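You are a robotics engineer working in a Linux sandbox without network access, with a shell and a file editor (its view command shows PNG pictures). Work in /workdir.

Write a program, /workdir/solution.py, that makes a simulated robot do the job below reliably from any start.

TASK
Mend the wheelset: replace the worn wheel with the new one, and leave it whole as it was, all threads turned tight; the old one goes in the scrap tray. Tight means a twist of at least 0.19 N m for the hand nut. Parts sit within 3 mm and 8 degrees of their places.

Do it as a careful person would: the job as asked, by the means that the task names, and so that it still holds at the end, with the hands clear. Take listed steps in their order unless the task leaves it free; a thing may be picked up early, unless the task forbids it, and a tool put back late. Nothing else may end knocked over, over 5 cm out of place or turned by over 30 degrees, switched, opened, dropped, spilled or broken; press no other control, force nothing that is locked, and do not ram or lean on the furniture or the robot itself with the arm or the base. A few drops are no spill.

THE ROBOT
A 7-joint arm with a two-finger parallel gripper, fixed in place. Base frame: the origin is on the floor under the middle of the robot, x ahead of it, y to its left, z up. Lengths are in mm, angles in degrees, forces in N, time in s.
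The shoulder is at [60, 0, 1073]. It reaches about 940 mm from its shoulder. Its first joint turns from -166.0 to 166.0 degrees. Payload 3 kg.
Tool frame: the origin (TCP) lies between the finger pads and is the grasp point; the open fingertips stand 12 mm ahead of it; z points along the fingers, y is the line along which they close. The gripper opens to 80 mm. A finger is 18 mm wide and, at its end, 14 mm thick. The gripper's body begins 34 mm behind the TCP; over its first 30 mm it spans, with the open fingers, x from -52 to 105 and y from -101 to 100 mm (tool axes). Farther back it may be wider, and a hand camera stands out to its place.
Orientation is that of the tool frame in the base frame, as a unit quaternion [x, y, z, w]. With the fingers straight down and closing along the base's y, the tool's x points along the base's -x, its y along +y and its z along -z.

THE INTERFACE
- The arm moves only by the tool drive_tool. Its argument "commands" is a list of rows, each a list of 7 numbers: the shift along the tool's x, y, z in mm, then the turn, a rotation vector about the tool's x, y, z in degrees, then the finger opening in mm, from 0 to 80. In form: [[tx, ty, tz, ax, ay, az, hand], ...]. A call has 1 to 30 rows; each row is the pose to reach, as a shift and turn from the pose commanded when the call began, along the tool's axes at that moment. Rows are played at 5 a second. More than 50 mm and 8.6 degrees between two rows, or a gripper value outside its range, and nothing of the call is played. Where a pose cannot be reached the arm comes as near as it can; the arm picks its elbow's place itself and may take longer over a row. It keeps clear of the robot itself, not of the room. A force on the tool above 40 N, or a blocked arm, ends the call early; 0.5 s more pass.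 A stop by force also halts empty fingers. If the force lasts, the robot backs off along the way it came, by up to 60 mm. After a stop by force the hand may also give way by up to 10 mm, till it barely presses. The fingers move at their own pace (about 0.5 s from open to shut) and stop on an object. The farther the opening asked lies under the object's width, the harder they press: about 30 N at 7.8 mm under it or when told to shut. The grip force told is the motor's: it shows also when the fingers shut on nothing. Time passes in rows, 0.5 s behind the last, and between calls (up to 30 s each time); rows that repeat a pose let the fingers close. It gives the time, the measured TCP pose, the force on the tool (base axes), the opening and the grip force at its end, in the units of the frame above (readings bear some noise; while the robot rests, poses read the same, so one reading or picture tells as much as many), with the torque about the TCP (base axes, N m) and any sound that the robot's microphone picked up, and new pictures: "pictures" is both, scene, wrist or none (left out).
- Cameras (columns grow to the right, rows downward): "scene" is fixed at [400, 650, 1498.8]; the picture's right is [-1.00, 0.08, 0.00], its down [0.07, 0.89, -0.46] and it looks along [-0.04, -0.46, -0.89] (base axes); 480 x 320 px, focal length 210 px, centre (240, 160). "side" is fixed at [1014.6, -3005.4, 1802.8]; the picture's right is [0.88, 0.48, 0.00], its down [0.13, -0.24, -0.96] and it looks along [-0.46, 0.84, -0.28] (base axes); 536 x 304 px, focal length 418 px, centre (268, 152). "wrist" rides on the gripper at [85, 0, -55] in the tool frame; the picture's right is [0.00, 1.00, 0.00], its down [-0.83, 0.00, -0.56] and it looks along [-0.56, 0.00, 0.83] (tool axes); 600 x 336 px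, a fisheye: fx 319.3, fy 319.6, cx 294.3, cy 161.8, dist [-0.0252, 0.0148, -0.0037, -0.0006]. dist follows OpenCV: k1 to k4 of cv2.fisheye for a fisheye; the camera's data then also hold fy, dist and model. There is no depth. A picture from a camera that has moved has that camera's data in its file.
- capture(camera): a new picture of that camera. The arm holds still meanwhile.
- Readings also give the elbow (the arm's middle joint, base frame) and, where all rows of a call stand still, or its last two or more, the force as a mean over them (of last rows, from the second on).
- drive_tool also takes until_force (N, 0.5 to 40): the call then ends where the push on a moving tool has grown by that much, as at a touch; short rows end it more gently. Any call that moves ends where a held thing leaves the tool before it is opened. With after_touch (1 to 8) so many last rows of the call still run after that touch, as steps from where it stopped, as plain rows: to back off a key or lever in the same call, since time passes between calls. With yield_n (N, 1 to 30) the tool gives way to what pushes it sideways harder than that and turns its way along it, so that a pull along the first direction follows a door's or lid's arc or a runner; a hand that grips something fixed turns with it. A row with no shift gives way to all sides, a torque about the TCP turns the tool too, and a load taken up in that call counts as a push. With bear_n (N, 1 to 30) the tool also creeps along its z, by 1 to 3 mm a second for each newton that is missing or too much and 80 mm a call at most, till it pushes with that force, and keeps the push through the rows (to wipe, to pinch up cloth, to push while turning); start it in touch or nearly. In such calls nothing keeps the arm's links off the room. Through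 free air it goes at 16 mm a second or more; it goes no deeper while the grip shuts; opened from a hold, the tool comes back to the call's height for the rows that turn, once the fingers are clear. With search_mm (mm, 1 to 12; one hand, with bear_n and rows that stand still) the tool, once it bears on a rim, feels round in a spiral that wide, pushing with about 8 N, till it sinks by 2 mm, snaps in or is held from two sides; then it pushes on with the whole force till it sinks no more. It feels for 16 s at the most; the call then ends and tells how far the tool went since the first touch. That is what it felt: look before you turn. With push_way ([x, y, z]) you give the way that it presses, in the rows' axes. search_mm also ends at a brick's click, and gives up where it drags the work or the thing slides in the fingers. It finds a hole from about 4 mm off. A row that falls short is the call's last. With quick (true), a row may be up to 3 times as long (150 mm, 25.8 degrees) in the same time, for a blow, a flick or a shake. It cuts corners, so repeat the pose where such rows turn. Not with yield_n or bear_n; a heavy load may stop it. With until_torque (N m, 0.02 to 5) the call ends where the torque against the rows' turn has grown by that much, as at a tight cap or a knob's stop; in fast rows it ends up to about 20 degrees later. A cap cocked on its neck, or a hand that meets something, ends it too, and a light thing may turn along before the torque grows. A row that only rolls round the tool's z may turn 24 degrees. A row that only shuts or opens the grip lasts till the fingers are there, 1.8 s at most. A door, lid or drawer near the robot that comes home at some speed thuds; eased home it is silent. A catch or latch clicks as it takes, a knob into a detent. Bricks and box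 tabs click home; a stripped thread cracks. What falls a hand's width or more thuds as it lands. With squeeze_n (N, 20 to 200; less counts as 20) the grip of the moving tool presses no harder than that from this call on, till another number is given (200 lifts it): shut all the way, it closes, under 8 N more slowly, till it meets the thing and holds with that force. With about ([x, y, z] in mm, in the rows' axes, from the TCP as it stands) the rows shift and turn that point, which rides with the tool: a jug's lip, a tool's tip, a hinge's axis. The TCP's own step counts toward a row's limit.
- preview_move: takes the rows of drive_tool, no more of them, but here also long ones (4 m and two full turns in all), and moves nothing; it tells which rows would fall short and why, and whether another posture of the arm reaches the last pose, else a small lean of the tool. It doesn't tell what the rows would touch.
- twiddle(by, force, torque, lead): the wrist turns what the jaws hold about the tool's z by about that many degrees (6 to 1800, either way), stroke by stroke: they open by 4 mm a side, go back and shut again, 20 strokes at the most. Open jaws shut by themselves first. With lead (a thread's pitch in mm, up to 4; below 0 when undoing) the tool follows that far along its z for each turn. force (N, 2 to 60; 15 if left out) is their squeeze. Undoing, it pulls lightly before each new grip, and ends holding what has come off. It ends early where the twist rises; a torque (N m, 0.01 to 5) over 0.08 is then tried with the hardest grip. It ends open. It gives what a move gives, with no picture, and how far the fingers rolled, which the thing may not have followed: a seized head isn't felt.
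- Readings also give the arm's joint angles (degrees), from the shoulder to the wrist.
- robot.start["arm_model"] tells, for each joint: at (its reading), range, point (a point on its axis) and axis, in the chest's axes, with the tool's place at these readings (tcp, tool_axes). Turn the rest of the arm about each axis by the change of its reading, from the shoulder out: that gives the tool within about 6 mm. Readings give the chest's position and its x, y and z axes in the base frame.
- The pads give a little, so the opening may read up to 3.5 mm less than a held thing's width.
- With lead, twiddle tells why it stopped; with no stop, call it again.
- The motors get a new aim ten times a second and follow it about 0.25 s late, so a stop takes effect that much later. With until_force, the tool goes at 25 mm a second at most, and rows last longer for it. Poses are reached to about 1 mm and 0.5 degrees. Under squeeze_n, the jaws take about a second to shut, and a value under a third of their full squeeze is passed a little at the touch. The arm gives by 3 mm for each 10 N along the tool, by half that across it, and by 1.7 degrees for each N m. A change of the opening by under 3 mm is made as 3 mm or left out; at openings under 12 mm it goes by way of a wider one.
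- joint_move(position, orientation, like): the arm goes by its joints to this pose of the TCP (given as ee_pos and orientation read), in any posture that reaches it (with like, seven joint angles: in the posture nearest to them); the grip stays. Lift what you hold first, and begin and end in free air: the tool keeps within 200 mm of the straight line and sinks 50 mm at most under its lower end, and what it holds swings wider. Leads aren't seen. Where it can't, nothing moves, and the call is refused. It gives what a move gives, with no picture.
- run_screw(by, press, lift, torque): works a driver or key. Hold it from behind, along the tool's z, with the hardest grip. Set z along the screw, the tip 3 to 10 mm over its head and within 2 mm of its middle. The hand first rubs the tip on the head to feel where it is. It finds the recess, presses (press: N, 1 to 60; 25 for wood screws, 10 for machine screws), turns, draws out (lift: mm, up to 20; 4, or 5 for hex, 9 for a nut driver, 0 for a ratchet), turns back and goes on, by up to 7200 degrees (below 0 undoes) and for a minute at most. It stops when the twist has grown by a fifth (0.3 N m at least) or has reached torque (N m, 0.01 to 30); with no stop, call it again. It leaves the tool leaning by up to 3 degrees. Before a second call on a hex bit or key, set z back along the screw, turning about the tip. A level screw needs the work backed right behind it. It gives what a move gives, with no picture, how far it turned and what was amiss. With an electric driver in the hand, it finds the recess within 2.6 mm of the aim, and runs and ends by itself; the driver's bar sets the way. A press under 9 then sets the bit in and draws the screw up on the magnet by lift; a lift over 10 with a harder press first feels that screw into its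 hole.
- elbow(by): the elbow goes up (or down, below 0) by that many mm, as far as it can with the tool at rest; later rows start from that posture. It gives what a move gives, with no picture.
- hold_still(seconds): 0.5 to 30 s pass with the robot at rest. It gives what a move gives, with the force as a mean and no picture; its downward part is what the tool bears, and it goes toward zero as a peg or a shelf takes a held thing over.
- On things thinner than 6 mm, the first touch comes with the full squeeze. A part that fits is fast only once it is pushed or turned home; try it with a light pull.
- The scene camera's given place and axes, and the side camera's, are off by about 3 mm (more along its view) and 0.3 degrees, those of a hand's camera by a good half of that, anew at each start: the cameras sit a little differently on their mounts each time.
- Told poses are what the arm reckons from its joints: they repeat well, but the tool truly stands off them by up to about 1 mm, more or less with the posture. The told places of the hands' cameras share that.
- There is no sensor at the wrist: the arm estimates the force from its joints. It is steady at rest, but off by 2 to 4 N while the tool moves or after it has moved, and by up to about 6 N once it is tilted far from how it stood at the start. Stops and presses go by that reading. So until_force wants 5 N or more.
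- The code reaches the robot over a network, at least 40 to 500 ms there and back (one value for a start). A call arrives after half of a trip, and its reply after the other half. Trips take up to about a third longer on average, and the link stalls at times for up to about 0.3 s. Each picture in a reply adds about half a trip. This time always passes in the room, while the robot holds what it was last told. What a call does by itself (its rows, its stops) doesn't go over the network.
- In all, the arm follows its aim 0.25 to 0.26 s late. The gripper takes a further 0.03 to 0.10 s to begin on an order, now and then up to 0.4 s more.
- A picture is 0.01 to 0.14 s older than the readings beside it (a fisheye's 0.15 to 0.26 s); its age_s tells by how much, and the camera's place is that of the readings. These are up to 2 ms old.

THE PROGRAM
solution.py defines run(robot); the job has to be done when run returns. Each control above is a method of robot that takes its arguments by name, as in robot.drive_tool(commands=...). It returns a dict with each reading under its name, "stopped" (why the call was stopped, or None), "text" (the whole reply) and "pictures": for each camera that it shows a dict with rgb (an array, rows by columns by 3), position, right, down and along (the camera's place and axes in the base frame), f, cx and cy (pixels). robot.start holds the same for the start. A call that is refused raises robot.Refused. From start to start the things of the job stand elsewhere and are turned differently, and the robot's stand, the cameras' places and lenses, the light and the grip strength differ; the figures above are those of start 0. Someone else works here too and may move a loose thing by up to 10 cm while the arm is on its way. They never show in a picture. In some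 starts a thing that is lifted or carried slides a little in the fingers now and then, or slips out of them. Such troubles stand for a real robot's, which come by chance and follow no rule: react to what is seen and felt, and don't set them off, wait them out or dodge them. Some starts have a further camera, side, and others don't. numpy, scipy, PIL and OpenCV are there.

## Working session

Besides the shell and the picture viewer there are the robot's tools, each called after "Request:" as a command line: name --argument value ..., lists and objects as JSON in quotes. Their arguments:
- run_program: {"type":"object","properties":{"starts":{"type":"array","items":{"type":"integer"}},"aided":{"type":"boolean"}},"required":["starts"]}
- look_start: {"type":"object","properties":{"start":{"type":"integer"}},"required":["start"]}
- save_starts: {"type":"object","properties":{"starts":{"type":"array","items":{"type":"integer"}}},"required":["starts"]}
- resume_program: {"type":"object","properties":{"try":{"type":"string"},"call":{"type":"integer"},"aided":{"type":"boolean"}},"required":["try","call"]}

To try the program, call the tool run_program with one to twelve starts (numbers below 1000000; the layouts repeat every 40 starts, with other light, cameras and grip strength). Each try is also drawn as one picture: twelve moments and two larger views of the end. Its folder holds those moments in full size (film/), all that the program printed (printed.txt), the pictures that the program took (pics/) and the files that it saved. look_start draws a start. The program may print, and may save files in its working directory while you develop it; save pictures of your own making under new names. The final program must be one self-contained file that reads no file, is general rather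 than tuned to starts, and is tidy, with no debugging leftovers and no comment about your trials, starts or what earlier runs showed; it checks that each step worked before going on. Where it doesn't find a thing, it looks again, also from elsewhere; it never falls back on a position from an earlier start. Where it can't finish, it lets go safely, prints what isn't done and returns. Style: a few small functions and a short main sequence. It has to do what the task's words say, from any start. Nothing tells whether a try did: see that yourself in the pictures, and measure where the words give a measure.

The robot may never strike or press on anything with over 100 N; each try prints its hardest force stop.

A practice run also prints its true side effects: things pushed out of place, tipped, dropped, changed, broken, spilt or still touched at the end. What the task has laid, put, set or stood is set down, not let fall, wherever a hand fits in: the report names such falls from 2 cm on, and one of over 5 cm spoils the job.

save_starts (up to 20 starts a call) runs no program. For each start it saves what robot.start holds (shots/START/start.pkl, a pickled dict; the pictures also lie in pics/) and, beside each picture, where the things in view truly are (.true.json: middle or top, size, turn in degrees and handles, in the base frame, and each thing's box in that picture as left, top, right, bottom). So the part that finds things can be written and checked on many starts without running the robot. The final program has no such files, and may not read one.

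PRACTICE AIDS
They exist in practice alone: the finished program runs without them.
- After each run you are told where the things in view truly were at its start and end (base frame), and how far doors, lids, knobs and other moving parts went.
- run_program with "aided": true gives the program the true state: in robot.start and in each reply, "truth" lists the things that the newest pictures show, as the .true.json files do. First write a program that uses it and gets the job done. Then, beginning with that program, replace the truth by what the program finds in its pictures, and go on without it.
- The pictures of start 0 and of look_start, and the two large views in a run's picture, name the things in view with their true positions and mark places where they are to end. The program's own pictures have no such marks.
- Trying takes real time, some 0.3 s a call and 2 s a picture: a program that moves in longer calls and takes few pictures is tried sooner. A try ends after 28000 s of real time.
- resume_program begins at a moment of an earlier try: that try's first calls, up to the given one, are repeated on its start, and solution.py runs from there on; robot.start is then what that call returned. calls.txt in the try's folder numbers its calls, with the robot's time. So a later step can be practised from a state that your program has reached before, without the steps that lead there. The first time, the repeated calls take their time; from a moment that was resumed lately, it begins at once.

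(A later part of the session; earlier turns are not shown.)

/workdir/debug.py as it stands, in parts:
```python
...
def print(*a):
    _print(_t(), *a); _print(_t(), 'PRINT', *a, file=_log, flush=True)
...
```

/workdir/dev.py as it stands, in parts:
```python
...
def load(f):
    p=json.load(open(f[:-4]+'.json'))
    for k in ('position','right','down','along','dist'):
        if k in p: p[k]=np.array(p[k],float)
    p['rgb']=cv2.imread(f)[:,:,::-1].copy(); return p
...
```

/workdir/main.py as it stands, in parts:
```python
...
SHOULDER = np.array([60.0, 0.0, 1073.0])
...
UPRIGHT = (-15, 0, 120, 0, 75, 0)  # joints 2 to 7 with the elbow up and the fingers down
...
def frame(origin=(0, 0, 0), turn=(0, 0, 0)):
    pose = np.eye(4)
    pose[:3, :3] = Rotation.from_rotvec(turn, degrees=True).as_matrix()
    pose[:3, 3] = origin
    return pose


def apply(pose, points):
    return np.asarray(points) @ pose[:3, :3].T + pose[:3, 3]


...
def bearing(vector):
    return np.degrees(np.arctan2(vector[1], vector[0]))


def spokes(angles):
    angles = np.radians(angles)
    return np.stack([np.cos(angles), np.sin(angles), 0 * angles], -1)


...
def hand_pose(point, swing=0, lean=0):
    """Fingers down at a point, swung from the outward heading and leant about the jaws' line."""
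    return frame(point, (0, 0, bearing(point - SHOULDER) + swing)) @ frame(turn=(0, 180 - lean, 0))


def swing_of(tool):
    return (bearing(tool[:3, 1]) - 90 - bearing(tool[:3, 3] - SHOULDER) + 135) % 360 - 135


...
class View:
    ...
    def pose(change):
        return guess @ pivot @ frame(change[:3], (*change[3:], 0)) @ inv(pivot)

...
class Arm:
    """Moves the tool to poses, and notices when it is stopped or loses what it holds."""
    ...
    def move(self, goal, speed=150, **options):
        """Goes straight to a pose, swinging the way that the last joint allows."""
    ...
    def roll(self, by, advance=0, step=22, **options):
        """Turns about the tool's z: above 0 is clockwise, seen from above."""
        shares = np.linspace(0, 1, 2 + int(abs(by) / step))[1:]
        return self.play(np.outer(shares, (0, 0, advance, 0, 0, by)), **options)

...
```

View /workdir/v/a.png

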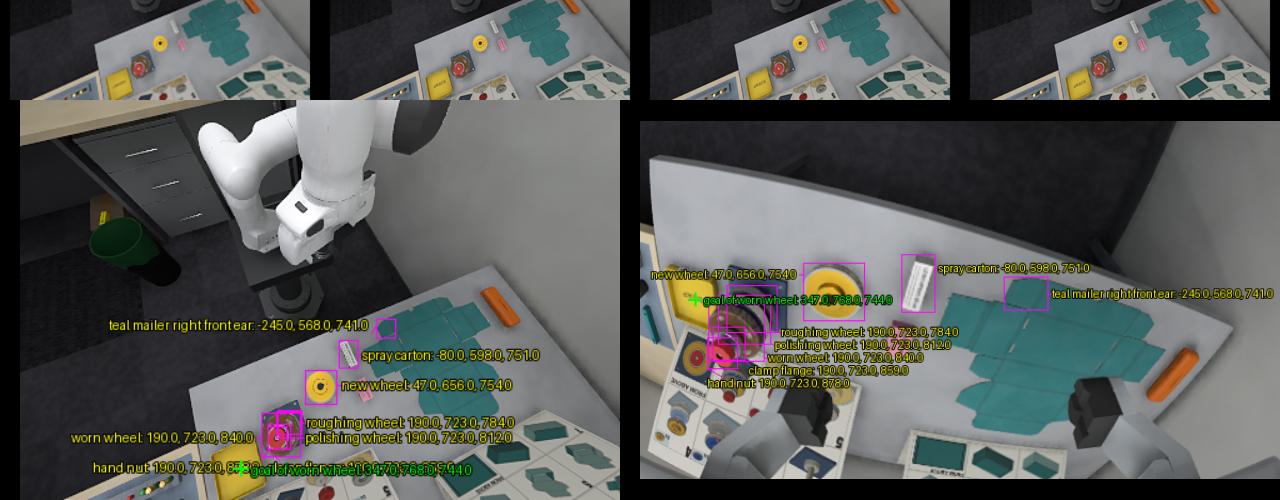

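```bash
cd /workdir && cat > exp.py <<'E'

def run(robot):
    arm = Arm(robot)
    def show(tag): print(tag, arm.reading['clock'], arm.reading['ee_pos'], round(swing_of(arm.tool)), np.int32(arm.reading['joint angles']), arm.reading['elbow'], [l[40:120] for l in arm.reading['text'].split('\n') if 'reach' in l])
    def jm(pose, like):
        try:
            arm.reading = robot.joint_move(position=pose[:3, 3].tolist(), orientation=Rotation.from_matrix(pose[:3, :3]).as_quat().tolist(), **({'like': like} if like else {})); show('jm'); return True
        except robot.Refused as e: print('jm refused'); return False
    def up(by): arm.reading = robot.elbow(by=by); show(f'elbow {by}')
    def mv(p, tag):
        try: arm.move(p)
        except Setback: pass
        show(tag)
    start, j0 = arm.tool, list(arm.reading['joint angles'])
    home = hand_pose(SHOULDER + 480 * spokes(80) + (0, 0, 80)); like = [80, *UPRIGHT]
    up(200); up(20)
    if not jm(home, like):
        arm.roll(swing_of(arm.tool)); show('roll'); up(200); up(20)
        if not jm(home, like): mv(home, 'straight')
    print('--- stall on purpose')
    if not jm(start, j0):
        mv(start, 'back'); up(-40)
    origin = arm.tool
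    mv(home, 'straight')
    mv(origin, 'back off')
    up(200); up(200)
    jm(home, like)
E
cat main.py exp.py > solution.py
```

```text
(no output)
```

Request:
run_program --starts '[103]' --aided true

```text
start 103: the program ran to its end; ended at 19 s after 14 calls; force stops 0; side effects: none; picture: runs/027_start103/film.png
truly, at the start (base frame, mm): roughing wheel middle [190.0, 723.0, 784.0], turned 0.0 degrees; polishing wheel middle [190.0, 723.0, 812.0], turned 0.0 degrees; new wheel middle [47.0, 656.0, 754.0], turned -85.0 degrees; clamp flange middle [190.0, 723.0, 859.0], turned 0.0 degrees; hand nut middle [190.0, 723.0, 878.0], turned 0.0 degrees; worn wheel middle [190.0, 723.0, 840.0], turned 0.0 degrees; scrap tray top [347.0, 768.0, 744.0], turned -180.0 degrees; teal mailer right front ear middle [-245.0, 568.0, 741.0], turned to -0.0 degrees (shut 90.0, open 0.0); spray carton middle [-80.0, 598.0, 751.0], turned 90.0 degrees
truly, at the end (base frame, mm): roughing wheel middle [190.0, 723.0, 784.0], turned 0.0 degrees; polishing wheel middle [190.0, 723.0, 812.0], turned 0.0 degrees; new wheel middle [47.0, 656.0, 754.0], turned -85.0 degrees; clamp flange middle [190.0, 723.0, 859.0], turned 0.0 degrees; hand nut middle [190.0, 723.0, 878.0], turned 0.0 degrees; worn wheel middle [190.0, 723.0, 840.0], turned 0.0 degrees; scrap tray top [347.0, 768.0, 744.0], turned -180.0 degrees; teal mailer right front ear middle [-245.0, 568.0, 741.0], turned to -0.0 degrees (shut 90.0, open 0.0); spray carton middle [-80.0, 598.0, 751.0], turned 90.0 degrees
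truly, parts that move: teal mailer right front ear turns from 90 (shut) to 0 (open) degrees: -0 at the start, -0 to -0 on the way, -0 at the end
elbow 200 0.9 [-171.2, 372.6, 1108.7] -122 [ 61 -35  52 133  28  72  98] [-65.9, -93.0, 1358.9] ['rm can: row 1']
elbow 20 1.8 [-171.1, 372.7, 1108.7] -122 [ 61 -35  52 133  28  72  98] [-65.9, -93.0, 1358.9] []
jm refused
roll 3.7 [-171.0, 372.8, 1109.1] 0 [ 62 -34  50 133  27  72 -23] [-60.1, -91.9, 1362.1] []
elbow 200 4.5 [-171.2, 372.7, 1109.2] 0 [ 62 -34  51 133  27  72 -23] [-61.0, -92.0, 1362.1] ['rm can: row 1']
elbow 20 5.4 [-171.2, 372.7, 1109.1] 0 [ 62 -34  51 133  27  72 -23] [-61.0, -92.0, 1362.1] []
jm refused
straight 8.3 [-73.7, 404.3, 1123.0] 0 [  8 -86  55 127  64 115 -54] [-260.1, 18.9, 1138.1] ["rm can: row 4 (row 4: the arm would meet the robot's body; short by 8.0 mm and 1"]
--- stall on purpose
jm 12.6 [-171.1, 372.9, 1108.5] -122 [ 58 -37  53 132  30  74  96] [-78.0, -96.0, 1353.0] []
straight 15.2 [-83.5, 400.2, 1120.8] -87 [ 16 -77  57 129  58 105  37] [-247.1, -20.1, 1182.9] ["rm can: row 4 (row 4: the arm would meet the robot's body; short by 18.0 mm and "]
back off 16.6 [-171.7, 373.2, 1108.2] -122 [ 25 -82  58 128  63 108  70] [-249.1, -67.1, 1155.0] []
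elbow 200 18.4 [-171.1, 373.1, 1108.9] -122 [ 59 -36  53 133  29  73  97] [-73.1, -96.0, 1355.1] []
elbow 200 19.3 [-171.2, 373.0, 1108.8] -122 [ 62 -34  51 133  27  72  99] [-61.2, -92.0, 1362.0] ['rm can: row 1']
jm refused
```

```bash
cd /workdir && cat > exp.py <<'E'

def run(robot):
    arm = Arm(robot)
    def show(tag): print(tag, np.int32(arm.reading['ee_pos']), round(swing_of(arm.tool)), np.int32(arm.reading['joint angles']), np.int32(arm.reading['elbow']), [l[50:100] for l in arm.reading['text'].split('\n') if 'reach' in l] or '')
    def jm(pose, like):
        try:
            arm.reading = robot.joint_move(position=pose[:3, 3].tolist(), orientation=Rotation.from_matrix(pose[:3, :3]).as_quat().tolist(), **({'like': like} if like else {})); show('jm'); return True
        except robot.Refused as e: print('jm refused'); return False
    def up(by): arm.reading = robot.elbow(by=by); show(f'elbow {by}')
    def mv(p, tag):
        try: arm.move(p)
        except Setback: pass
        show(tag)
    start, j0 = arm.tool, list(arm.reading['joint angles'])
    b0 = float(bearing(start[:3, 3] - SHOULDER))
    P = lambda r, b, z: hand_pose(SHOULDER + r * spokes(b) + (0, 0, z))
    like = [80, *UPRIGHT]
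    if j0[2] < 40:
        jm(P(480, 80, 80), like); return
    for k in (1, 2, 3): mv(frame((20 * k, 0, 0)) @ start, 'x')
    jm(start, j0)
    if jm(P(480, 80, 80), None): jm(start, j0)
    if jm(P(670, 80, 0), [80, 15, 0, 100, 0, 65, 0]): jm(start, j0)
    for r in (500, 560, 640): mv(P(r, b0, 0), 'out')
    up(200)
    for b in (110, 100, 90, 80): mv(P(640, b, 0), 'across')
    up(200)
    jm(P(480, 80, 80), like)
E
cat main.py exp.py > solution.py
```

```text
(no output)
```

Request:
run_program --starts '[103,143]' --aided true

```text
start 103: the program ran to its end; ended at 16 s after 16 calls; force stops 0; side effects: none; picture: runs/028_start103/film.png
truly, at the start (base frame, mm): roughing wheel middle [190.0, 723.0, 784.0], turned 0.0 degrees; polishing wheel middle [190.0, 723.0, 812.0], turned 0.0 degrees; new wheel middle [47.0, 656.0, 754.0], turned -85.0 degrees; clamp flange middle [190.0, 723.0, 859.0], turned 0.0 degrees; hand nut middle [190.0, 723.0, 878.0], turned 0.0 degrees; worn wheel middle [190.0, 723.0, 840.0], turned 0.0 degrees; scrap tray top [347.0, 768.0, 744.0], turned -180.0 degrees; teal mailer right front ear middle [-245.0, 568.0, 741.0], turned to -0.0 degrees (shut 90.0, open 0.0); spray carton middle [-80.0, 598.0, 751.0], turned 90.0 degrees
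truly, at the end (base frame, mm): roughing wheel middle [190.0, 723.0, 784.0], turned 0.0 degrees; polishing wheel middle [190.0, 723.0, 812.0], turned 0.0 degrees; new wheel middle [47.0, 656.0, 754.0], turned -85.0 degrees; clamp flange middle [190.0, 723.0, 859.0], turned 0.0 degrees; hand nut middle [190.0, 723.0, 878.0], turned 0.0 degrees; worn wheel middle [190.0, 723.0, 840.0], turned 0.0 degrees; scrap tray top [347.0, 768.0, 744.0], turned -180.0 degrees; teal mailer right front ear middle [-245.0, 568.0, 741.0], turned to -0.0 degrees (shut 90.0, open 0.0); teal mailer right outer wall middle [-235.0, 655.0, 741.0], turned to -0.0 degrees (shut 90.0, open 0.0); teal mailer right wall top middle [-200.0, 655.0, 741.0], turned to 0.0 degrees (shut 90.0, open 0.0); teal mailer right inner wall middle [-166.0, 655.0, 741.0], turned to 0.0 degrees (shut 90.0, open 0.0); spray carton middle [-80.0, 598.0, 751.0], turned 90.0 degrees; teal mailer front wall middle [-370.0, 567.0, 741.0], turned to 0.0 degrees (shut 90.0, open 0.0); teal mailer middle [-370.0, 655.0, 741.0], turned 0.0 degrees; teal mailer right back ear middle [-245.0, 742.0, 741.0], turned to 0.0 degrees (shut 90.0, open 0.0); cloth carton middle [-78.0, 718.0, 749.0], turned 90.0 degrees
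truly, parts that move: teal mailer right front ear turns from 90 (shut) to 0 (open) degrees: -0 at the start, -0 to -0 on the way, -0 at the end; teal mailer front wall turns from 90 (shut) to 0 (open) degrees: 0 at the start, 0 to 0 on the way, 0 at the end; teal mailer right wall top turns from 90 (shut) to 0 (open) degrees: 0 at the start, 0 to 0 on the way, 0 at the end; teal mailer right outer wall turns from 90 (shut) to 0 (open) degrees: -0 at the start, -0 to -0 on the way, -0 at the end; teal mailer right inner wall turns from 90 (shut) to 0 (open) degrees: 0 at the start, 0 to 0 on the way, 0 at the end; teal mailer right back ear turns from 90 (shut) to 0 (open) degrees: 0 at the start, 0 to 0 on the way, 0 at the end; teal mailer left front ear turns from 90 (shut) to 0 (open) degrees: -0 at the start, -0 to -0 on the way, -0 at the end
x [-151  372 1108] -120 [ 58 -38  51 134  30  74  94] [ -76  -99 1353] 
x [-131  372 1108] -117 [ 51 -44  53 135  35  77  87] [-108 -107 1332] 
x [-110  372 1108] -115 [ 46 -49  54 136  39  80  81] [-134 -107 1312] 
jm [-170  372 1108] -122 [ 58 -37  53 132  30  74  96] [ -77  -96 1353] 
jm refused
jm refused
out [-204  424 1073] 0 [ 32 -49  73 123  47  79 -35] [-171  -53 1296] 
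out [-234  476 1072] 0 [ 18 -52  81 111  52  83 -34] [-197   -1 1273] 
out [-277  543 1072] 0 [  2 -59  88  92  59  90 -32] [-213   70 1238] 
elbow 200 [-277  543 1073] 0 [  2 -58  88  93  59  89 -32] [-213   70 1237] ['w 1']
across [-221  570 1073] 0 [ -6 -80  71  92  79 107 -38] [-236  113 1149] ["w 3 (row 3: the arm would meet the robot's body; s"]
across [-220  570 1073] 0 [ -6 -80  71  92  79 107 -38] [-236  113 1149] ["w 1 (row 1: the arm would meet the robot's body; s"]
across [-220  570 1072] 0 [ -6 -80  71  92  79 107 -38] [-236  113 1149] ["w 1 (row 1: the arm would meet the robot's body; s"]
across [-220  570 1072] 0 [ -6 -80  71  92  79 107 -38] [-236  113 1149] ["w 1 (row 1: the arm would meet the robot's body; s"]
elbow 200 [-220  570 1072] 0 [ -6 -80  71  92  79 107 -38] [-236  113 1149] ['w 1']
jm refused

start 143: the program ran to its end; ended at 3 s after 1 calls; force stops 0; side effects: none; picture: runs/028_start143/film.png
truly, at the start (base frame, mm): roughing wheel middle [190.0, 723.0, 784.0], turned 0.0 degrees; polishing wheel middle [190.0, 723.0, 812.0], turned 0.0 degrees; new wheel middle [47.0, 656.0, 754.0], turned -85.0 degrees; clamp flange middle [190.0, 723.0, 859.0], turned 0.0 degrees; hand nut middle [190.0, 723.0, 878.0], turned 0.0 degrees; worn wheel middle [190.0, 723.0, 840.0], turned 0.0 degrees; scrap tray top [347.0, 768.0, 744.0], turned -180.0 degrees; spray carton middle [-80.0, 598.0, 751.0], turned 90.0 degrees; teal mailer right front ear middle [-245.0, 568.0, 741.0], turned to -0.0 degrees (shut 90.0, open 0.0); teal mailer right inner wall middle [-166.0, 655.0, 741.0], turned to 0.0 degrees (shut 90.0, open 0.0); teal mailer right wall top middle [-200.0, 655.0, 741.0], turned to 0.0 degrees (shut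 90.0, open 0.0); teal mailer right outer wall middle [-235.0, 655.0, 741.0], turned to -0.0 degrees (shut 90.0, open 0.0)
truly, at the end (base frame, mm): roughing wheel middle [190.0, 723.0, 784.0], turned 0.0 degrees; polishing wheel middle [190.0, 723.0, 812.0], turned 0.0 degrees; new wheel middle [47.0, 656.0, 754.0], turned -85.0 degrees; clamp flange middle [190.0, 723.0, 859.0], turned 0.0 degrees; hand nut middle [190.0, 723.0, 878.0], turned 0.0 degrees; worn wheel middle [190.0, 723.0, 840.0], turned 0.0 degrees; scrap tray top [347.0, 768.0, 744.0], turned -180.0 degrees
truly, parts that move: teal mailer right front ear turns from 90 (shut) to 0 (open) degrees: -0 at the start, -0 to -0 on the way, -0 at the end; teal mailer right inner wall turns from 90 (shut) to 0 (open) degrees: 0 at the start, 0 to 0 on the way, 0 at the end; teal mailer right wall top turns from 90 (shut) to 0 (open) degrees: 0 at the start, 0 to 0 on the way, 0 at the end; teal mailer right outer wall turns from 90 (shut) to 0 (open) degrees: -0 at the start, -0 to -0 on the way, -0 at the end
jm [ 144  472 1152] 0 [ 76 -14   2 122   0  72   0] [  56    2 1399]
```

```bash
cd /workdir && cat > t7.py <<'E'
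import pickle,numpy as np
from scipy.spatial.transform import Rotation as R
np.set_printoptions(suppress=True,precision=0,linewidth=200)
s=pickle.load(open('shots/103/start.pkl','rb')); m=s['arm_model']; print(m['range'], list(s), s['text'][-400:])
for n in (23,63,143,208,235,7):
    print(n,pickle.load(open(f'shots/{n}/start.pkl','rb'))['arm_model']['range'])
def fk(j):
    P=np.array(m['point']+[m['tcp']]); A=np.array(m['axis'])
    for i in range(7):
        r=R.from_rotvec(A[i]*np.radians(j[i]-m['at'][i]))
        P[i+1:]=P[i]+r.apply(P[i+1:]-P[i])
        if i<6: A[i+1:]=r.apply(A[i+1:])
    return P+(0,0,1073)
for j in ([62,-34,51,133,27,72,0],[58,-38,51,134,30,74,94],[51,-44,53,135,35,77,87],[46,-49,54,136,39,80,81],[32,-49,73,123,47,79,-35],[18,-52,81,111,52,83,-34],[2,-59,88,92,59,90,-32],[-6,-80,71,92,79,107,-38],[8,-86,55,127,64,115,-54],[-8,-82,65,117,71,107,12]):
    print(fk(j)[[2,3,4,6]].ravel())
E
python3 t7.py
```

```text
[[-164.0, 164.0], [-99.0, 99.0], [-164.0, 164.0], [6.0, 174.0], [-164.0, 164.0], [-33.0, 179.0], [-209.0, 119.0]] ['stopped', 'text', 'clock', 'ee_pos', 'orientation', 'ft_force', 'wrist_torque', 'gripper_width', 'grip_force', 'joint angles', 'elbow', 'chest position', 'chest axes', 'pictures', 'arm_model'] clock: 0.0
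ee_pos: [-171.1, 372.7, 1108.7]
orientation: [0.001, 1.0, 0.0, 0.0]
ft_force: [0.0, 0.0, 0.0]
wrist_torque: [0.0, 0.0, 0.0]
gripper_width: 80.0
grip_force: 0.1
joint angles: [58.5, -37.6, 53.6, 132.9, 30.7, 74.0, 96.4]
elbow: [-77.2, -95.9, 1353.1]
chest position: [0.0, 0.1, 1072.9]
chest axes: [[1.0, 0.0, 0.0], [0.0, 1.0, 0.0], [0.0, 0.0, 1.0]]
23 [[-164.0, 164.0], [-99.0, 99.0], [-164.0, 164.0], [6.0, 174.0], [-164.0, 164.0], [-33.0, 179.0], [-209.0, 119.0]]
63 [[-164.0, 164.0], [-99.0, 99.0], [-164.0, 164.0], [6.0, 174.0], [-164.0, 164.0], [-33.0, 179.0], [-209.0, 119.0]]
143 [[-164.0, 164.0], [-99.0, 99.0], [-164.0, 164.0], [6.0, 174.0], [-164.0, 164.0], [-33.0, 179.0], [-209.0, 119.0]]
208 [[-164.0, 164.0], [-99.0, 99.0], [-164.0, 164.0], [6.0, 174.0], [-164.0, 164.0], [-33.0, 179.0], [-209.0, 119.0]]
235 [[-164.0, 164.0], [-99.0, 99.0], [-164.0, 164.0], [6.0, 174.0], [-164.0, 164.0], [-33.0, 179.0], [-209.0, 119.0]]
7 [[-164.0, 164.0], [-99.0, 99.0], [-164.0, 164.0], [6.0, 174.0], [-164.0, 164.0], [-33.0, 179.0], [-209.0, 119.0]]
[ -23. -156. 1335.  -59.  -88. 1364. -155.  290. 1316. -168.  377. 1209.]
[ -43. -165. 1322.  -76.  -96. 1354. -140.  290. 1320. -146.  378. 1213.]
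[ -78. -171. 1300. -107. -101. 1335. -129.  291. 1319. -123.  380. 1213.]
[-106. -172. 1280. -132. -102. 1317. -119.  290. 1318. -106.  378. 1212.]
[-142. -126. 1280. -171.  -51. 1299. -207.  340. 1288. -202.  430. 1182.]
[-177.  -77. 1268. -194.    3. 1278. -232.  394. 1288. -226.  483. 1183.]
[-211.   -9. 1236. -212.   73. 1238. -278.  457. 1285. -277.  547. 1179.]
[-250.   33. 1128. -237.  110. 1154. -244.  478. 1290. -227.  567. 1185.]
[-252.  -44. 1095. -258.   24. 1142. -122.  337. 1335.  -71.  408. 1227.]
[-250.   44. 1117. -235.  117. 1152.  -66.  441. 1296.   -9.  510. 1191.]
```

```bash
cd /workdir && python3 -c "
import cv2,numpy as np
a=[cv2.imread(f'shots/103/pics/000_{n}.png') for n in ('side','scene')]
a=[cv2.resize(x,(int(x.shape[1]*560/x.shape[0]),560),interpolation=cv2.INTER_CUBIC) for x in a]
cv2.imwrite('v/a.png',np.hstack([a[0][:,250:750],a[1]]))"
```

```text
(no output)
```

View /workdir/v/a.png

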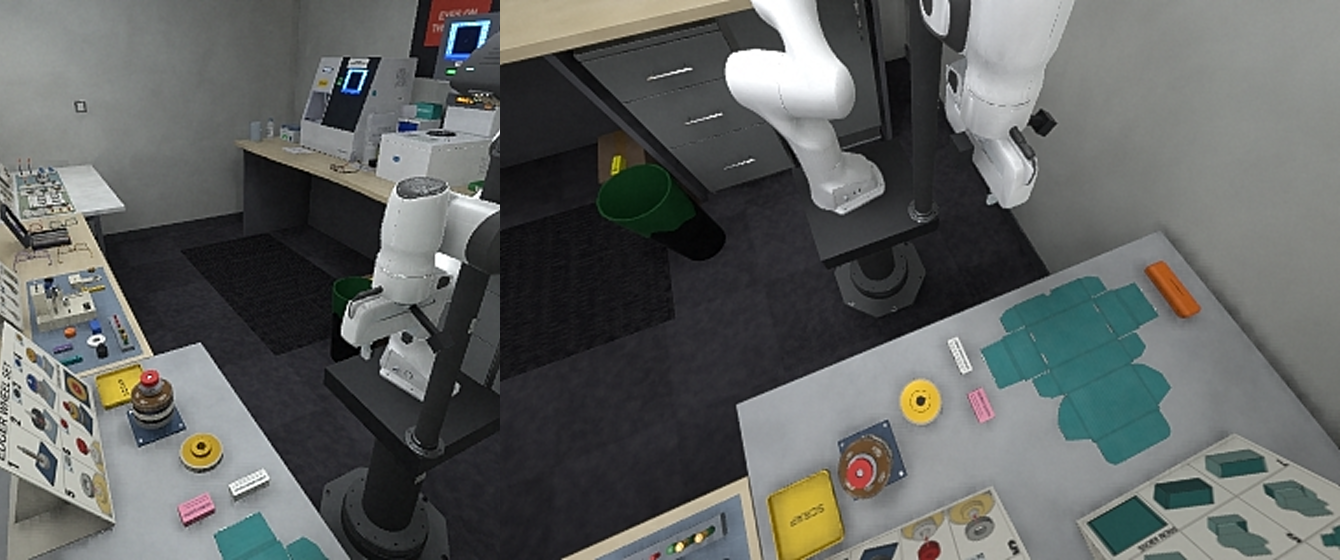

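```bash
cd /workdir && python3 -c "
import cv2,numpy as np,pickle
rows=[]
for ns in ((103,143,63),(235,7,208),(36,5,227)):
    rows.append(np.hstack([cv2.resize(cv2.imread(f'shots/{n}/pics/000_side.png'),(536,304)) for n in ns]))
cv2.imwrite('v/a.png',np.vstack(rows))
s=pickle.load(open('shots/103/start.pkl','rb'))
for k in ('side','scene'): print({a:b for a,b in s['pictures'][k].items() if a!='rgb'})
"
```

```text
[ WARN:0@0.038] global loadsave.cpp:275 findDecoder imread_('shots/7/pics/000_side.png'): can't open/read file: check file path/integrity
Traceback (most recent call last):
  File "<string>", line 5, in <module>
    rows.append(np.hstack([cv2.resize(cv2.imread(f'shots/{n}/pics/000_side.png'),(536,304)) for n in ns]))
                           ~~~~~~~~~~^^^^^^^^^^^^^^^^^^^^^^^^^^^^^^^^^^^^^^^^^^^^^^^^^^^^^^
cv2.error: OpenCV(4.12.0) /io/opencv/modules/imgproc/src/resize.cpp:4208: error: (-215:Assertion failed) !ssize.empty() in function 'resize'
```

View /workdir/v/a.png

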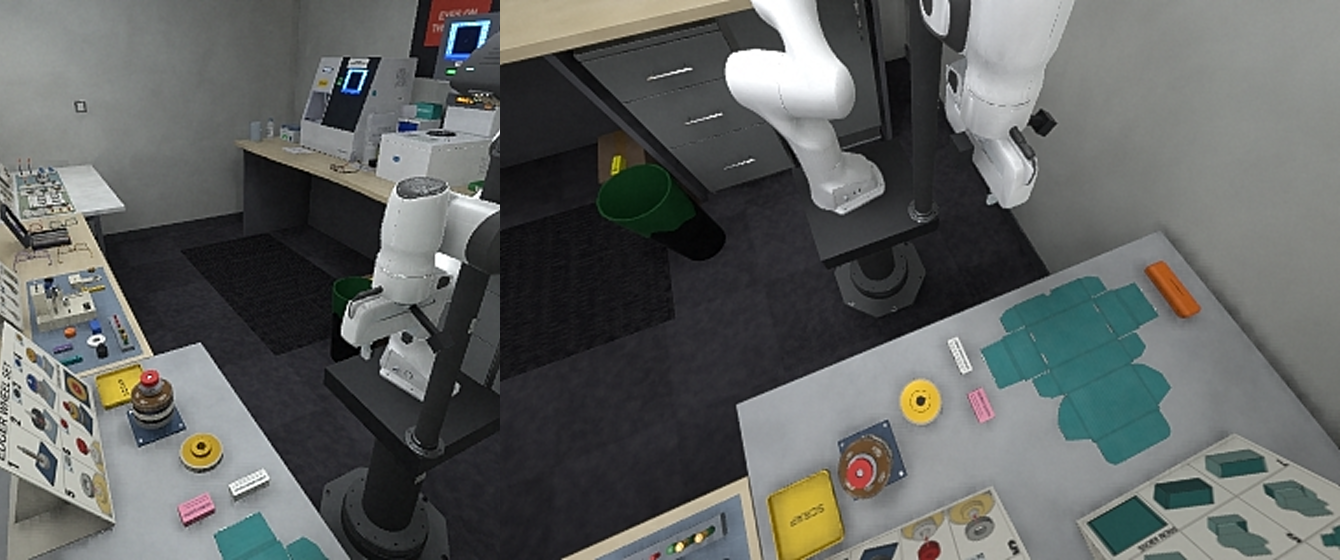

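```bash
cd /workdir && ls && wc -l main.py && sed -n 1,400p main.py
```

```text
calib.py
debug.py
dev.py
drop.py
edge.py
ev.py
exp.py
fake.py
fp.py
holds.py
lib0.py
log.txt
main.py
main_v1.py
main_v2.py
main_v3.py
main_v4.py
mont.py
ov.py
pics
runs
rv.py
shots
solution.py
start0
t1.py
t2.py
t3.py
t4.py
t5.py
t6.py
t7.py
v
1112 main.py
"""Mends the wheel set: nut, flange and worn wheel come off, new wheel, flange and nut go on.

Lengths are in mm and angles in degrees. Poses are 4 x 4 matrices in the base frame. A part's
origin is the middle of its underside, and a wheel's x axis points at its keyway.
"""
from copy import copy
from dataclasses import dataclass, replace
from functools import partial

import cv2
import numpy as np
from numpy.linalg import inv, norm
from scipy.optimize import least_squares
from scipy.spatial.transform import Rotation

# ---------------------------------------------------------------- the robot and the parts

SHOULDER = np.array([60.0, 0.0, 1073.0])
WRIST_REACH, WRIST_BACK, WRIST_ASIDE = 712, 207, 88
SWING = (-110, 200)  # headings of the hand that the last joint allows, from straight outward
UPRIGHT = (-15, 0, 120, 0, 75, 0)  # joints 2 to 7 with the elbow up and the fingers down
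FINGERTIP = 12
HAND_BOXES = np.array([[[-52, -102, -105], [52, 102, -34]],
                       [[0, -30, -110], [108, 30, -32]],
                       [[-55, -55, -260], [90, 55, -105]]])

BENCH_GUESS = 740  # only aims the first look; the height is then felt
TRAVEL = 195  # height of the TCP over the bench at which a held part clears the spindle
OUTLOOK = 265  # and the one from which the bench is looked over
STUD_TOP = 145
PITCH, THREAD, STROKE = 1.75, 11, 270
STROKE_START = 180  # swing at which a tightening stroke begins
SNUG, TIGHT = 0.35, 0.42  # N m; these leave room for the error of the torque reading
TRAY_SIDE, TRAY_RIM, TRAY_FLOOR = 130, 19, 4


@dataclass(frozen=True)
class Colour:
    contrast: tuple = None  # RGB weights that are higher inside an edge; None takes any edge
    hue: tuple = None
    saturation: tuple = (0, 1)


RED = Colour((1, -1, 0), (-14, 11), (0.38, 1))
DEEP_RED = replace(RED, saturation=(0.52, 1))
BROWN = Colour((1, 0, -1), (8, 35), (0.3, 1))
YELLOW = Colour((0.5, 0.5, -1), (34, 66), (0.42, 1))
BLUE = Colour((-1, 0, 1), (195, 250), (0.25, 1))
STEEL = Colour(saturation=(0, 0.27))
ANY = Colour()


@dataclass(frozen=True)
class Part:
    name: str
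    solids: tuple  # cylinders: radius, bottom, top
    edges: tuple  # circles: radius, height, colour inside; the first two are seen from above
    face: tuple  # a ring on top: radius, height, colour
    width: float  # between the fingers
    grip: float  # height of the fingertips
    seat: float  # height over the bench when it is on the spindle
    keyed: bool = False


def wheel(name, colour, bore, seat, keyed):
    return Part(name, ((50, 0, 15.8), (22.7, 15.8, 27.3)),
                ((44.8, 15.8, colour), (10.75, 27.3, bore)), (37, 15.8, colour),
                45.5, 16.5, seat, keyed)


NUT = Part("hand nut", ((21.5, 8.7, 23.6),), ((21.8, 23.6, RED), (6.3, 24, ANY), (21.8, 8.7, RED)),
           (14, 24, RED), 43, 5, 126)
UPTURNED = Part("upturned nut", ((21.5, 0, 15), (15.7, 15, 23.6)),
                ((21.8, 15.3, RED), (16, 24, STEEL), (6.3, 24, ANY), (21.8, 0.4, RED)),
                (11, 24, STEEL), 43, 1.5, 126)
FLANGE = Part("clamp flange", ((26.6, 0, 11.3),),
              ((26.5, 11.6, STEEL), (11.5, 12, STEEL), (26.9, 0.5, STEEL)), (19, 12, STEEL),
              53.5, 0.8, 113.3)
WORN = wheel("worn wheel", BROWN, Colour((-1, 0, 0.7)), 85.8, False)
NEW = wheel("new wheel", YELLOW, ANY, 85.8, True)
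LOWER = wheel("polishing wheel", BLUE, ANY, 57.8, True)


class Setback(Exception):
    """A step did not work out."""


class Missing(Setback):
    """A part was not seen from anywhere."""


# ---------------------------------------------------------------- geometry

def frame(origin=(0, 0, 0), turn=(0, 0, 0)):
    pose = np.eye(4)
    pose[:3, :3] = Rotation.from_rotvec(turn, degrees=True).as_matrix()
    pose[:3, 3] = origin
    return pose


def apply(pose, points):
    return np.asarray(points) @ pose[:3, :3].T + pose[:3, 3]


def raised(pose, by):
    return frame((0, 0, by)) @ pose


def at_height(pose, z):
    return raised(pose, z - pose[2, 3])


def turn_of(pose):
    return Rotation.from_matrix(pose[:3, :3]).as_rotvec(degrees=True)


def tilt_of(pose):
    return np.degrees(np.arccos(min(abs(pose[2, 2]), 1)))


def bearing(vector):
    return np.degrees(np.arctan2(vector[1], vector[0]))


def spokes(angles):
    angles = np.radians(angles)
    return np.stack([np.cos(angles), np.sin(angles), 0 * angles], -1)


def circle(count):
    return spokes(np.arange(count) * 360 / count)


def grid(centre, half, cell):
    steps = np.arange(-half, half + cell / 2, cell)
    x, y = np.meshgrid(steps, steps)
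    return np.stack([x, y, 0 * x], -1) + centre


def hand_pose(point, swing=0, lean=0):
    """Fingers down at a point, swung from the outward heading and leant about the jaws' line."""
    return frame(point, (0, 0, bearing(point - SHOULDER) + swing)) @ frame(turn=(0, 180 - lean, 0))


def swing_of(tool):
    return (bearing(tool[:3, 1]) - 90 - bearing(tool[:3, 3] - SHOULDER) + 135) % 360 - 135


def wrist_of(tool):
    back, axis = apply(tool, (0, 0, -WRIST_BACK)), tool[:3, 2]
    inward = SHOULDER - back - axis * ((SHOULDER - back) @ axis)
    return back + WRIST_ASIDE * inward / norm(inward)


def clearance(tool, points):
    """Least distance from the hand's body, camera and wrist to the points."""
    local = apply(inv(tool), points)[:, None]
    outside = np.maximum(HAND_BOXES[:, 0] - local, local - HAND_BOXES[:, 1]).clip(0)
    return min(norm(outside, axis=-1).min(), norm(points - wrist_of(tool), axis=1).min() - 75)


def hidden(points, eye, solids):
    """Which points are hidden from the eye by upright cylinders around the origin."""
    ray = eye - points
    nearest = -(points * ray)[..., :2].sum(-1) / ((ray ** 2)[..., :2].sum(-1) + 1e-9)
    result = np.zeros(points.shape[:-1], bool)
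    for radius, bottom, top in solids:
        enter, leave = ((z - points[..., 2]) / ray[..., 2] for z in (bottom, top))
        along = np.clip(nearest, np.maximum(enter, 0.005), leave)[..., None]
        result |= (leave > 0.005) & (norm((points + along * ray)[..., :2], axis=-1) < radius)
    return result


# ---------------------------------------------------------------- seeing

def camera_pose(picture):
    pose = frame(picture["position"])
    pose[:3, :3] = np.transpose([picture[axis] for axis in ("right", "down", "along")])
    return pose


class View:
    """A picture with its camera; the hand's camera also knows what the hand hides."""

    def __init__(self, picture, arm=None):
        self.picture, self.arm = picture, copy(arm)
        self.rgb = cv2.GaussianBlur(np.float32(picture["rgb"]), (0, 0), 0.8)
        camera = arm.tool @ arm.camera if arm else camera_pose(picture)
        self.eye, self.axes = camera[:3, 3], camera[:3, :3]

    def project(self, points):
        camera, local = self.picture, (points - self.eye) @ self.axes
        if "dist" in camera:
            aside = norm(local[..., :2], axis=-1) + 1e-9
            angle = np.arctan2(aside, local[..., 2])
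            scale = angle * np.polyval([*camera["dist"][::-1], 1], angle ** 2) / aside
        else:
            scale = 1 / np.maximum(local[..., 2], 1)
        focal = camera["f"], camera.get("fy", camera["f"])
        return local[..., :2] * scale[..., None] * focal + (camera["cx"], camera["cy"])

    def shows(self, points):
        arm, pixels = self.arm, self.project(points)
        shown = ((pixels > 3) & (pixels < np.array(self.rgb.shape[1::-1]) - 4)).all(-1)
        if arm:
            eye, local = arm.camera[:3, 3], apply(inv(arm.tool), points)
            passing = eye + (local - eye) * eye[0] / np.maximum(eye[0] - local[..., :1], 1e-3)
            beside = abs(passing[..., 1]) - arm.reading["gripper_width"] / 2
            shown &= (passing[..., 2] > 22) | (beside < -3) | (beside > 55)
        return shown

    def shows_bench(self, points):
        arm, shown = self.arm, self.shows(points)
        if arm and arm.held:
            to_part = inv(arm.tool @ arm.hold)
            shown &= ~hidden(apply(to_part, points), apply(to_part, self.eye),
                             np.add(arm.held.solids, (3, -3, 3)))
        return shown

    def sample(self, pixels):
        return cv2.remap(self.rgb, np.float32(pixels), None, cv2.INTER_CUBIC).clip(0, 255)

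    def colours(self, points):
        return self.sample(self.project(points))


def painted(rgb, colour):
    hue, saturation, value = cv2.split(cv2.cvtColor(rgb / 255, cv2.COLOR_RGB2HSV))
    first, last = colour.hue or (0, 360)
    return (((hue - first) % 360 <= last - first) & (value > 0.1)
            & (colour.saturation[0] <= saturation) & (saturation <= colour.saturation[1]))


def mean_around(field, offsets, cell, weights=1):
    """For each cell of a grid, the weighted mean of the field at the offsets from it."""
    cells = np.rint(offsets[:, :2] / cell).astype(int)
    half = abs(cells).max()
    kernel = np.zeros((2 * half + 1,) * 2, np.float32)
    np.add.at(kernel, (cells[:, 1] + half, cells[:, 0] + half), weights / len(cells))
    return cv2.filter2D(np.float32(field), -1, kernel, borderType=cv2.BORDER_CONSTANT)


def paint_votes(view, places, cell, radius, height, colour):
    """For each place, the share of a ring around it that has the colour."""
    ring = np.vstack([circle(60) * radius * share for share in (0.85, 1, 1.15)])
    return mean_around(painted(view.colours(places + (0, 0, height)), colour), ring, cell)


def edge_votes(view, places, cell, outline, normals, colour):
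    """For each place, how well the picture's edges follow an outline around it."""
    rgb = view.colours(places)
    level = np.float32(30 * painted(rgb, colour)) if colour.hue else rgb.max(-1)
    down, right = np.gradient(cv2.GaussianBlur(level, (0, 0), 0.8))
    slope, normals = -(right + 1j * down), normals[:, 0] + 1j * normals[:, 1]
    slope *= view.shows_bench(places) / np.hypot(abs(slope), 2)
    if not colour.hue:
        slope, normals = slope ** 2, normals ** 2
    return (mean_around(slope.real, outline, cell, normals.real)
            + mean_around(slope.imag, outline, cell, normals.imag))


def peaks(votes, places, least, count=3):
    votes, found = votes.copy(), []
    while len(found) < count and votes.max() > least:
        found.append(places.reshape(-1, 3)[votes.argmax()])
        votes[norm(places - found[-1], axis=-1) < 60] = least
    return found


def spot_spindles(views):
    """Likely feet of the spindle: a red nut over a brown wheel over a blue plate."""
    places = grid((SHOULDER[0], 0, BENCH_GUESS), 900, 3)
    votes = 0
    for view in views:
        nut, worn = (paint_votes(view, places + (0, 0, part.seat), 3, *part.face)
                     for part in (NUT, WORN))
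        votes = votes + nut * worn * (0.2 + paint_votes(view, places, 3, 60, 8, BLUE))
    return peaks(votes * (norm((places - SHOULDER)[..., :2], axis=-1) < 850), places, 0.02)


def spot_part(view, part, centre, within):
    """Likely places of a part that lies level with the centre."""
    places, cell = grid(centre, within + 55, 1.5), 1.5
    votes = sum(edge_votes(view, places + (0, 0, height), cell, radius * circle(90), circle(90),
                           colour) for radius, height, colour in part.edges[:2]) / 2
    votes *= paint_votes(view, places, cell, *part.face)
    return peaks(votes * (norm(places - centre, axis=-1) < within), places, 0.25)


def spot_tray(view, centre, within):
    """The middle of the tray's underside, found by its rim, or None."""
    places, cell = grid(centre, within + 95, 2.5), 2.5
    normals = np.repeat(circle(4), 24, axis=0)
    along = np.tile(np.linspace(-0.42, 0.42, 24), 4)[:, None] * np.cross((0, 0, 1), normals)
    outline = TRAY_SIDE * (normals / 2 + along)
    turns = [frame(turn=(0, 0, angle)) for angle in range(0, 90, 3)]
    votes = np.max([edge_votes(view, places + (0, 0, TRAY_RIM), cell, apply(turn, outline),
                               apply(turn, normals), YELLOW) for turn in turns], axis=0)
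    return next(iter(peaks(votes, places, 0.3 if view.arm.held else 0.5)), None)


def spot_edgewise(view, centre):
    """The pose of a nut that stands on its edge, with x toward its hub, or None."""
    places = grid(centre, 45, 1)
    rim = places[painted(view.colours(places), DEEP_RED)]
    if not 350 < len(rim) < 1300:
        return None
    spread, axes = np.linalg.eigh(np.cov(rim[:, :2].T))
    if spread[1] < 1.8 * spread[0]:
        return None
    hub = grid((0, 0, 0), 18, 1) * (0.1, 1, 0) + (13, 0, 0)
    return max((frame(rim.mean(0), (0, 0, bearing(side * axes[:, 0]))) for side in (1, -1)),
               key=lambda pose: view.colours(apply(pose, hub))[..., 1].std())


def find_edges(view, points, normals, colours, window):
    """The strongest edge within a window across each outline point: pixel, direction, found."""
    pixels = view.project(points[0])
    across = (view.project(points[1]) - pixels)[:, ::-1] * (1, -1)
    across *= np.sign(((view.project(points[0] + normals) - pixels) * across).sum(1))[:, None]
    across /= norm(across, axis=1)[:, None] + 1e-9
    steps = np.arange(-window, window + 0.1, 0.25)
    profile = view.sample(pixels[:, None] + steps[:, None] * across[:, None])
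    slope = 4 * np.gradient(cv2.blur(profile, (5, 1), borderType=cv2.BORDER_REPLICATE), axis=1)
    strength = np.array([-row @ colour.contrast if colour.contrast else norm(row, axis=1) / 1.7
                         for row, colour in zip(slope, colours)])
    best = steps[strength.argmax(1)]
    found = (strength.max(1) > 2) & (abs(best) < window - 0.8)
    return pixels + best[:, None] * across, across, found


def fit_edges(view, part, guess, slack, solids):
    """Fits the part's circles to the picture: pose, and the share of them that was seen."""
    normals = np.tile(circle(72), (len(part.edges), 1))
    radii, heights, colours = (np.repeat(column, 72) for column in zip(*part.edges))
    points = normals * radii[:, None] + np.outer(heights, (0, 0, 1))
    seen = view.shows(apply(guess, points)) & ~hidden(points, apply(inv(guess), view.eye), solids)
    circles = np.flatnonzero(seen) // 72
    if min(sum(circles == 0), sum(circles == 1)) < 12:
        return guess, 0
    points, normals, colours = points[seen], normals[seen], colours[seen]
    pairs = np.array([points, points + 0.1 * np.cross((0, 0, 1), normals)])
    scale = view.picture["f"] / norm(view.eye - guess[:3, 3])
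    pivot = frame((0, 0, part.grip + 5))

    def pose(change):
        return guess @ pivot @ frame(change[:3], (*change[3:], 0)) @ inv(pivot)

    def misses(change):
        return ((view.project(apply(pose(change), points)) - pixels) * across).sum(1)

    def errors(change):
        return np.append(0.3 * np.arcsinh(2 * misses(change)[found]), change / slack)

    change = np.zeros(5)
    for window in (4.5, 3, 1.8, 1):
        pixels, across, found = find_edges(view, apply(pose(change), pairs),
                                           normals @ guess[:3, :3].T, colours,
                                           max(window * scale, 2) + 1)
        change = least_squares(errors, change, max_nfev=15).x
    met = found & (abs(misses(change)) < max(0.55 * scale, 0.8))
    return pose(change), np.sqrt(met[circles == 0].mean() * met[circles == 1].mean())


def with_keyway(view, part, pose, solids):
    """The wheel's pose turned so that x points at the dark notch in its hub, or None."""
    angles = np.arange(360)
    rings = np.array([radius * spokes(angles) + (0, 0, 27.3) for radius in (11.8, 12.2, 12.6)])
    seen = ~hidden(rings[0], apply(inv(pose), view.eye), solids)
    rgb = view.colours(apply(pose, rings)).mean(0)
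    level = rgb.max(-1) + rgb @ part.face[2].contrast
    dark = np.where(seen, 1 - level / (np.median(level[seen]) + 1), 0).clip(0)
    near = np.arange(-24, 25)
    windows = dark[(angles[:, None] + near) % 360]
    contrast = windows[:, abs(near) < 12].mean(1) - windows[:, abs(near) > 19].mean(1)
    if contrast.max() < 0.12:
        return None
    notch = windows[contrast.argmax()]
    weights = (notch / notch.max()).clip(0.3, 0.7) - 0.3
    return pose @ frame(turn=(0, 0, contrast.argmax() + near @ weights / weights.sum()))


def measure(view, part, guesses, slack, mounted=False):
    """The part's pose from the guess that fits best, or None. Slack is what a guess is off by."""
    solids = part.solids + ((10.5, 0, STUD_TOP - part.seat),) * mounted
    best, best_share = None, 0.5
    for guess in guesses:
        pose, share = fit_edges(view, part, guess, np.array(slack), solids)
        radius, height, colour = part.face
        face = view.colours(apply(pose, [radius * circle(36) + (0, 0, height)]))
        if share > best_share and painted(face, colour).mean() > 0.3:
            best, best_share = pose, share
        if best_share > 0.8:
            break
    return with_keyway(view, part, best, solids) if part.keyed and best is not None else best


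# ---------------------------------------------------------------- moving

class Arm:
```

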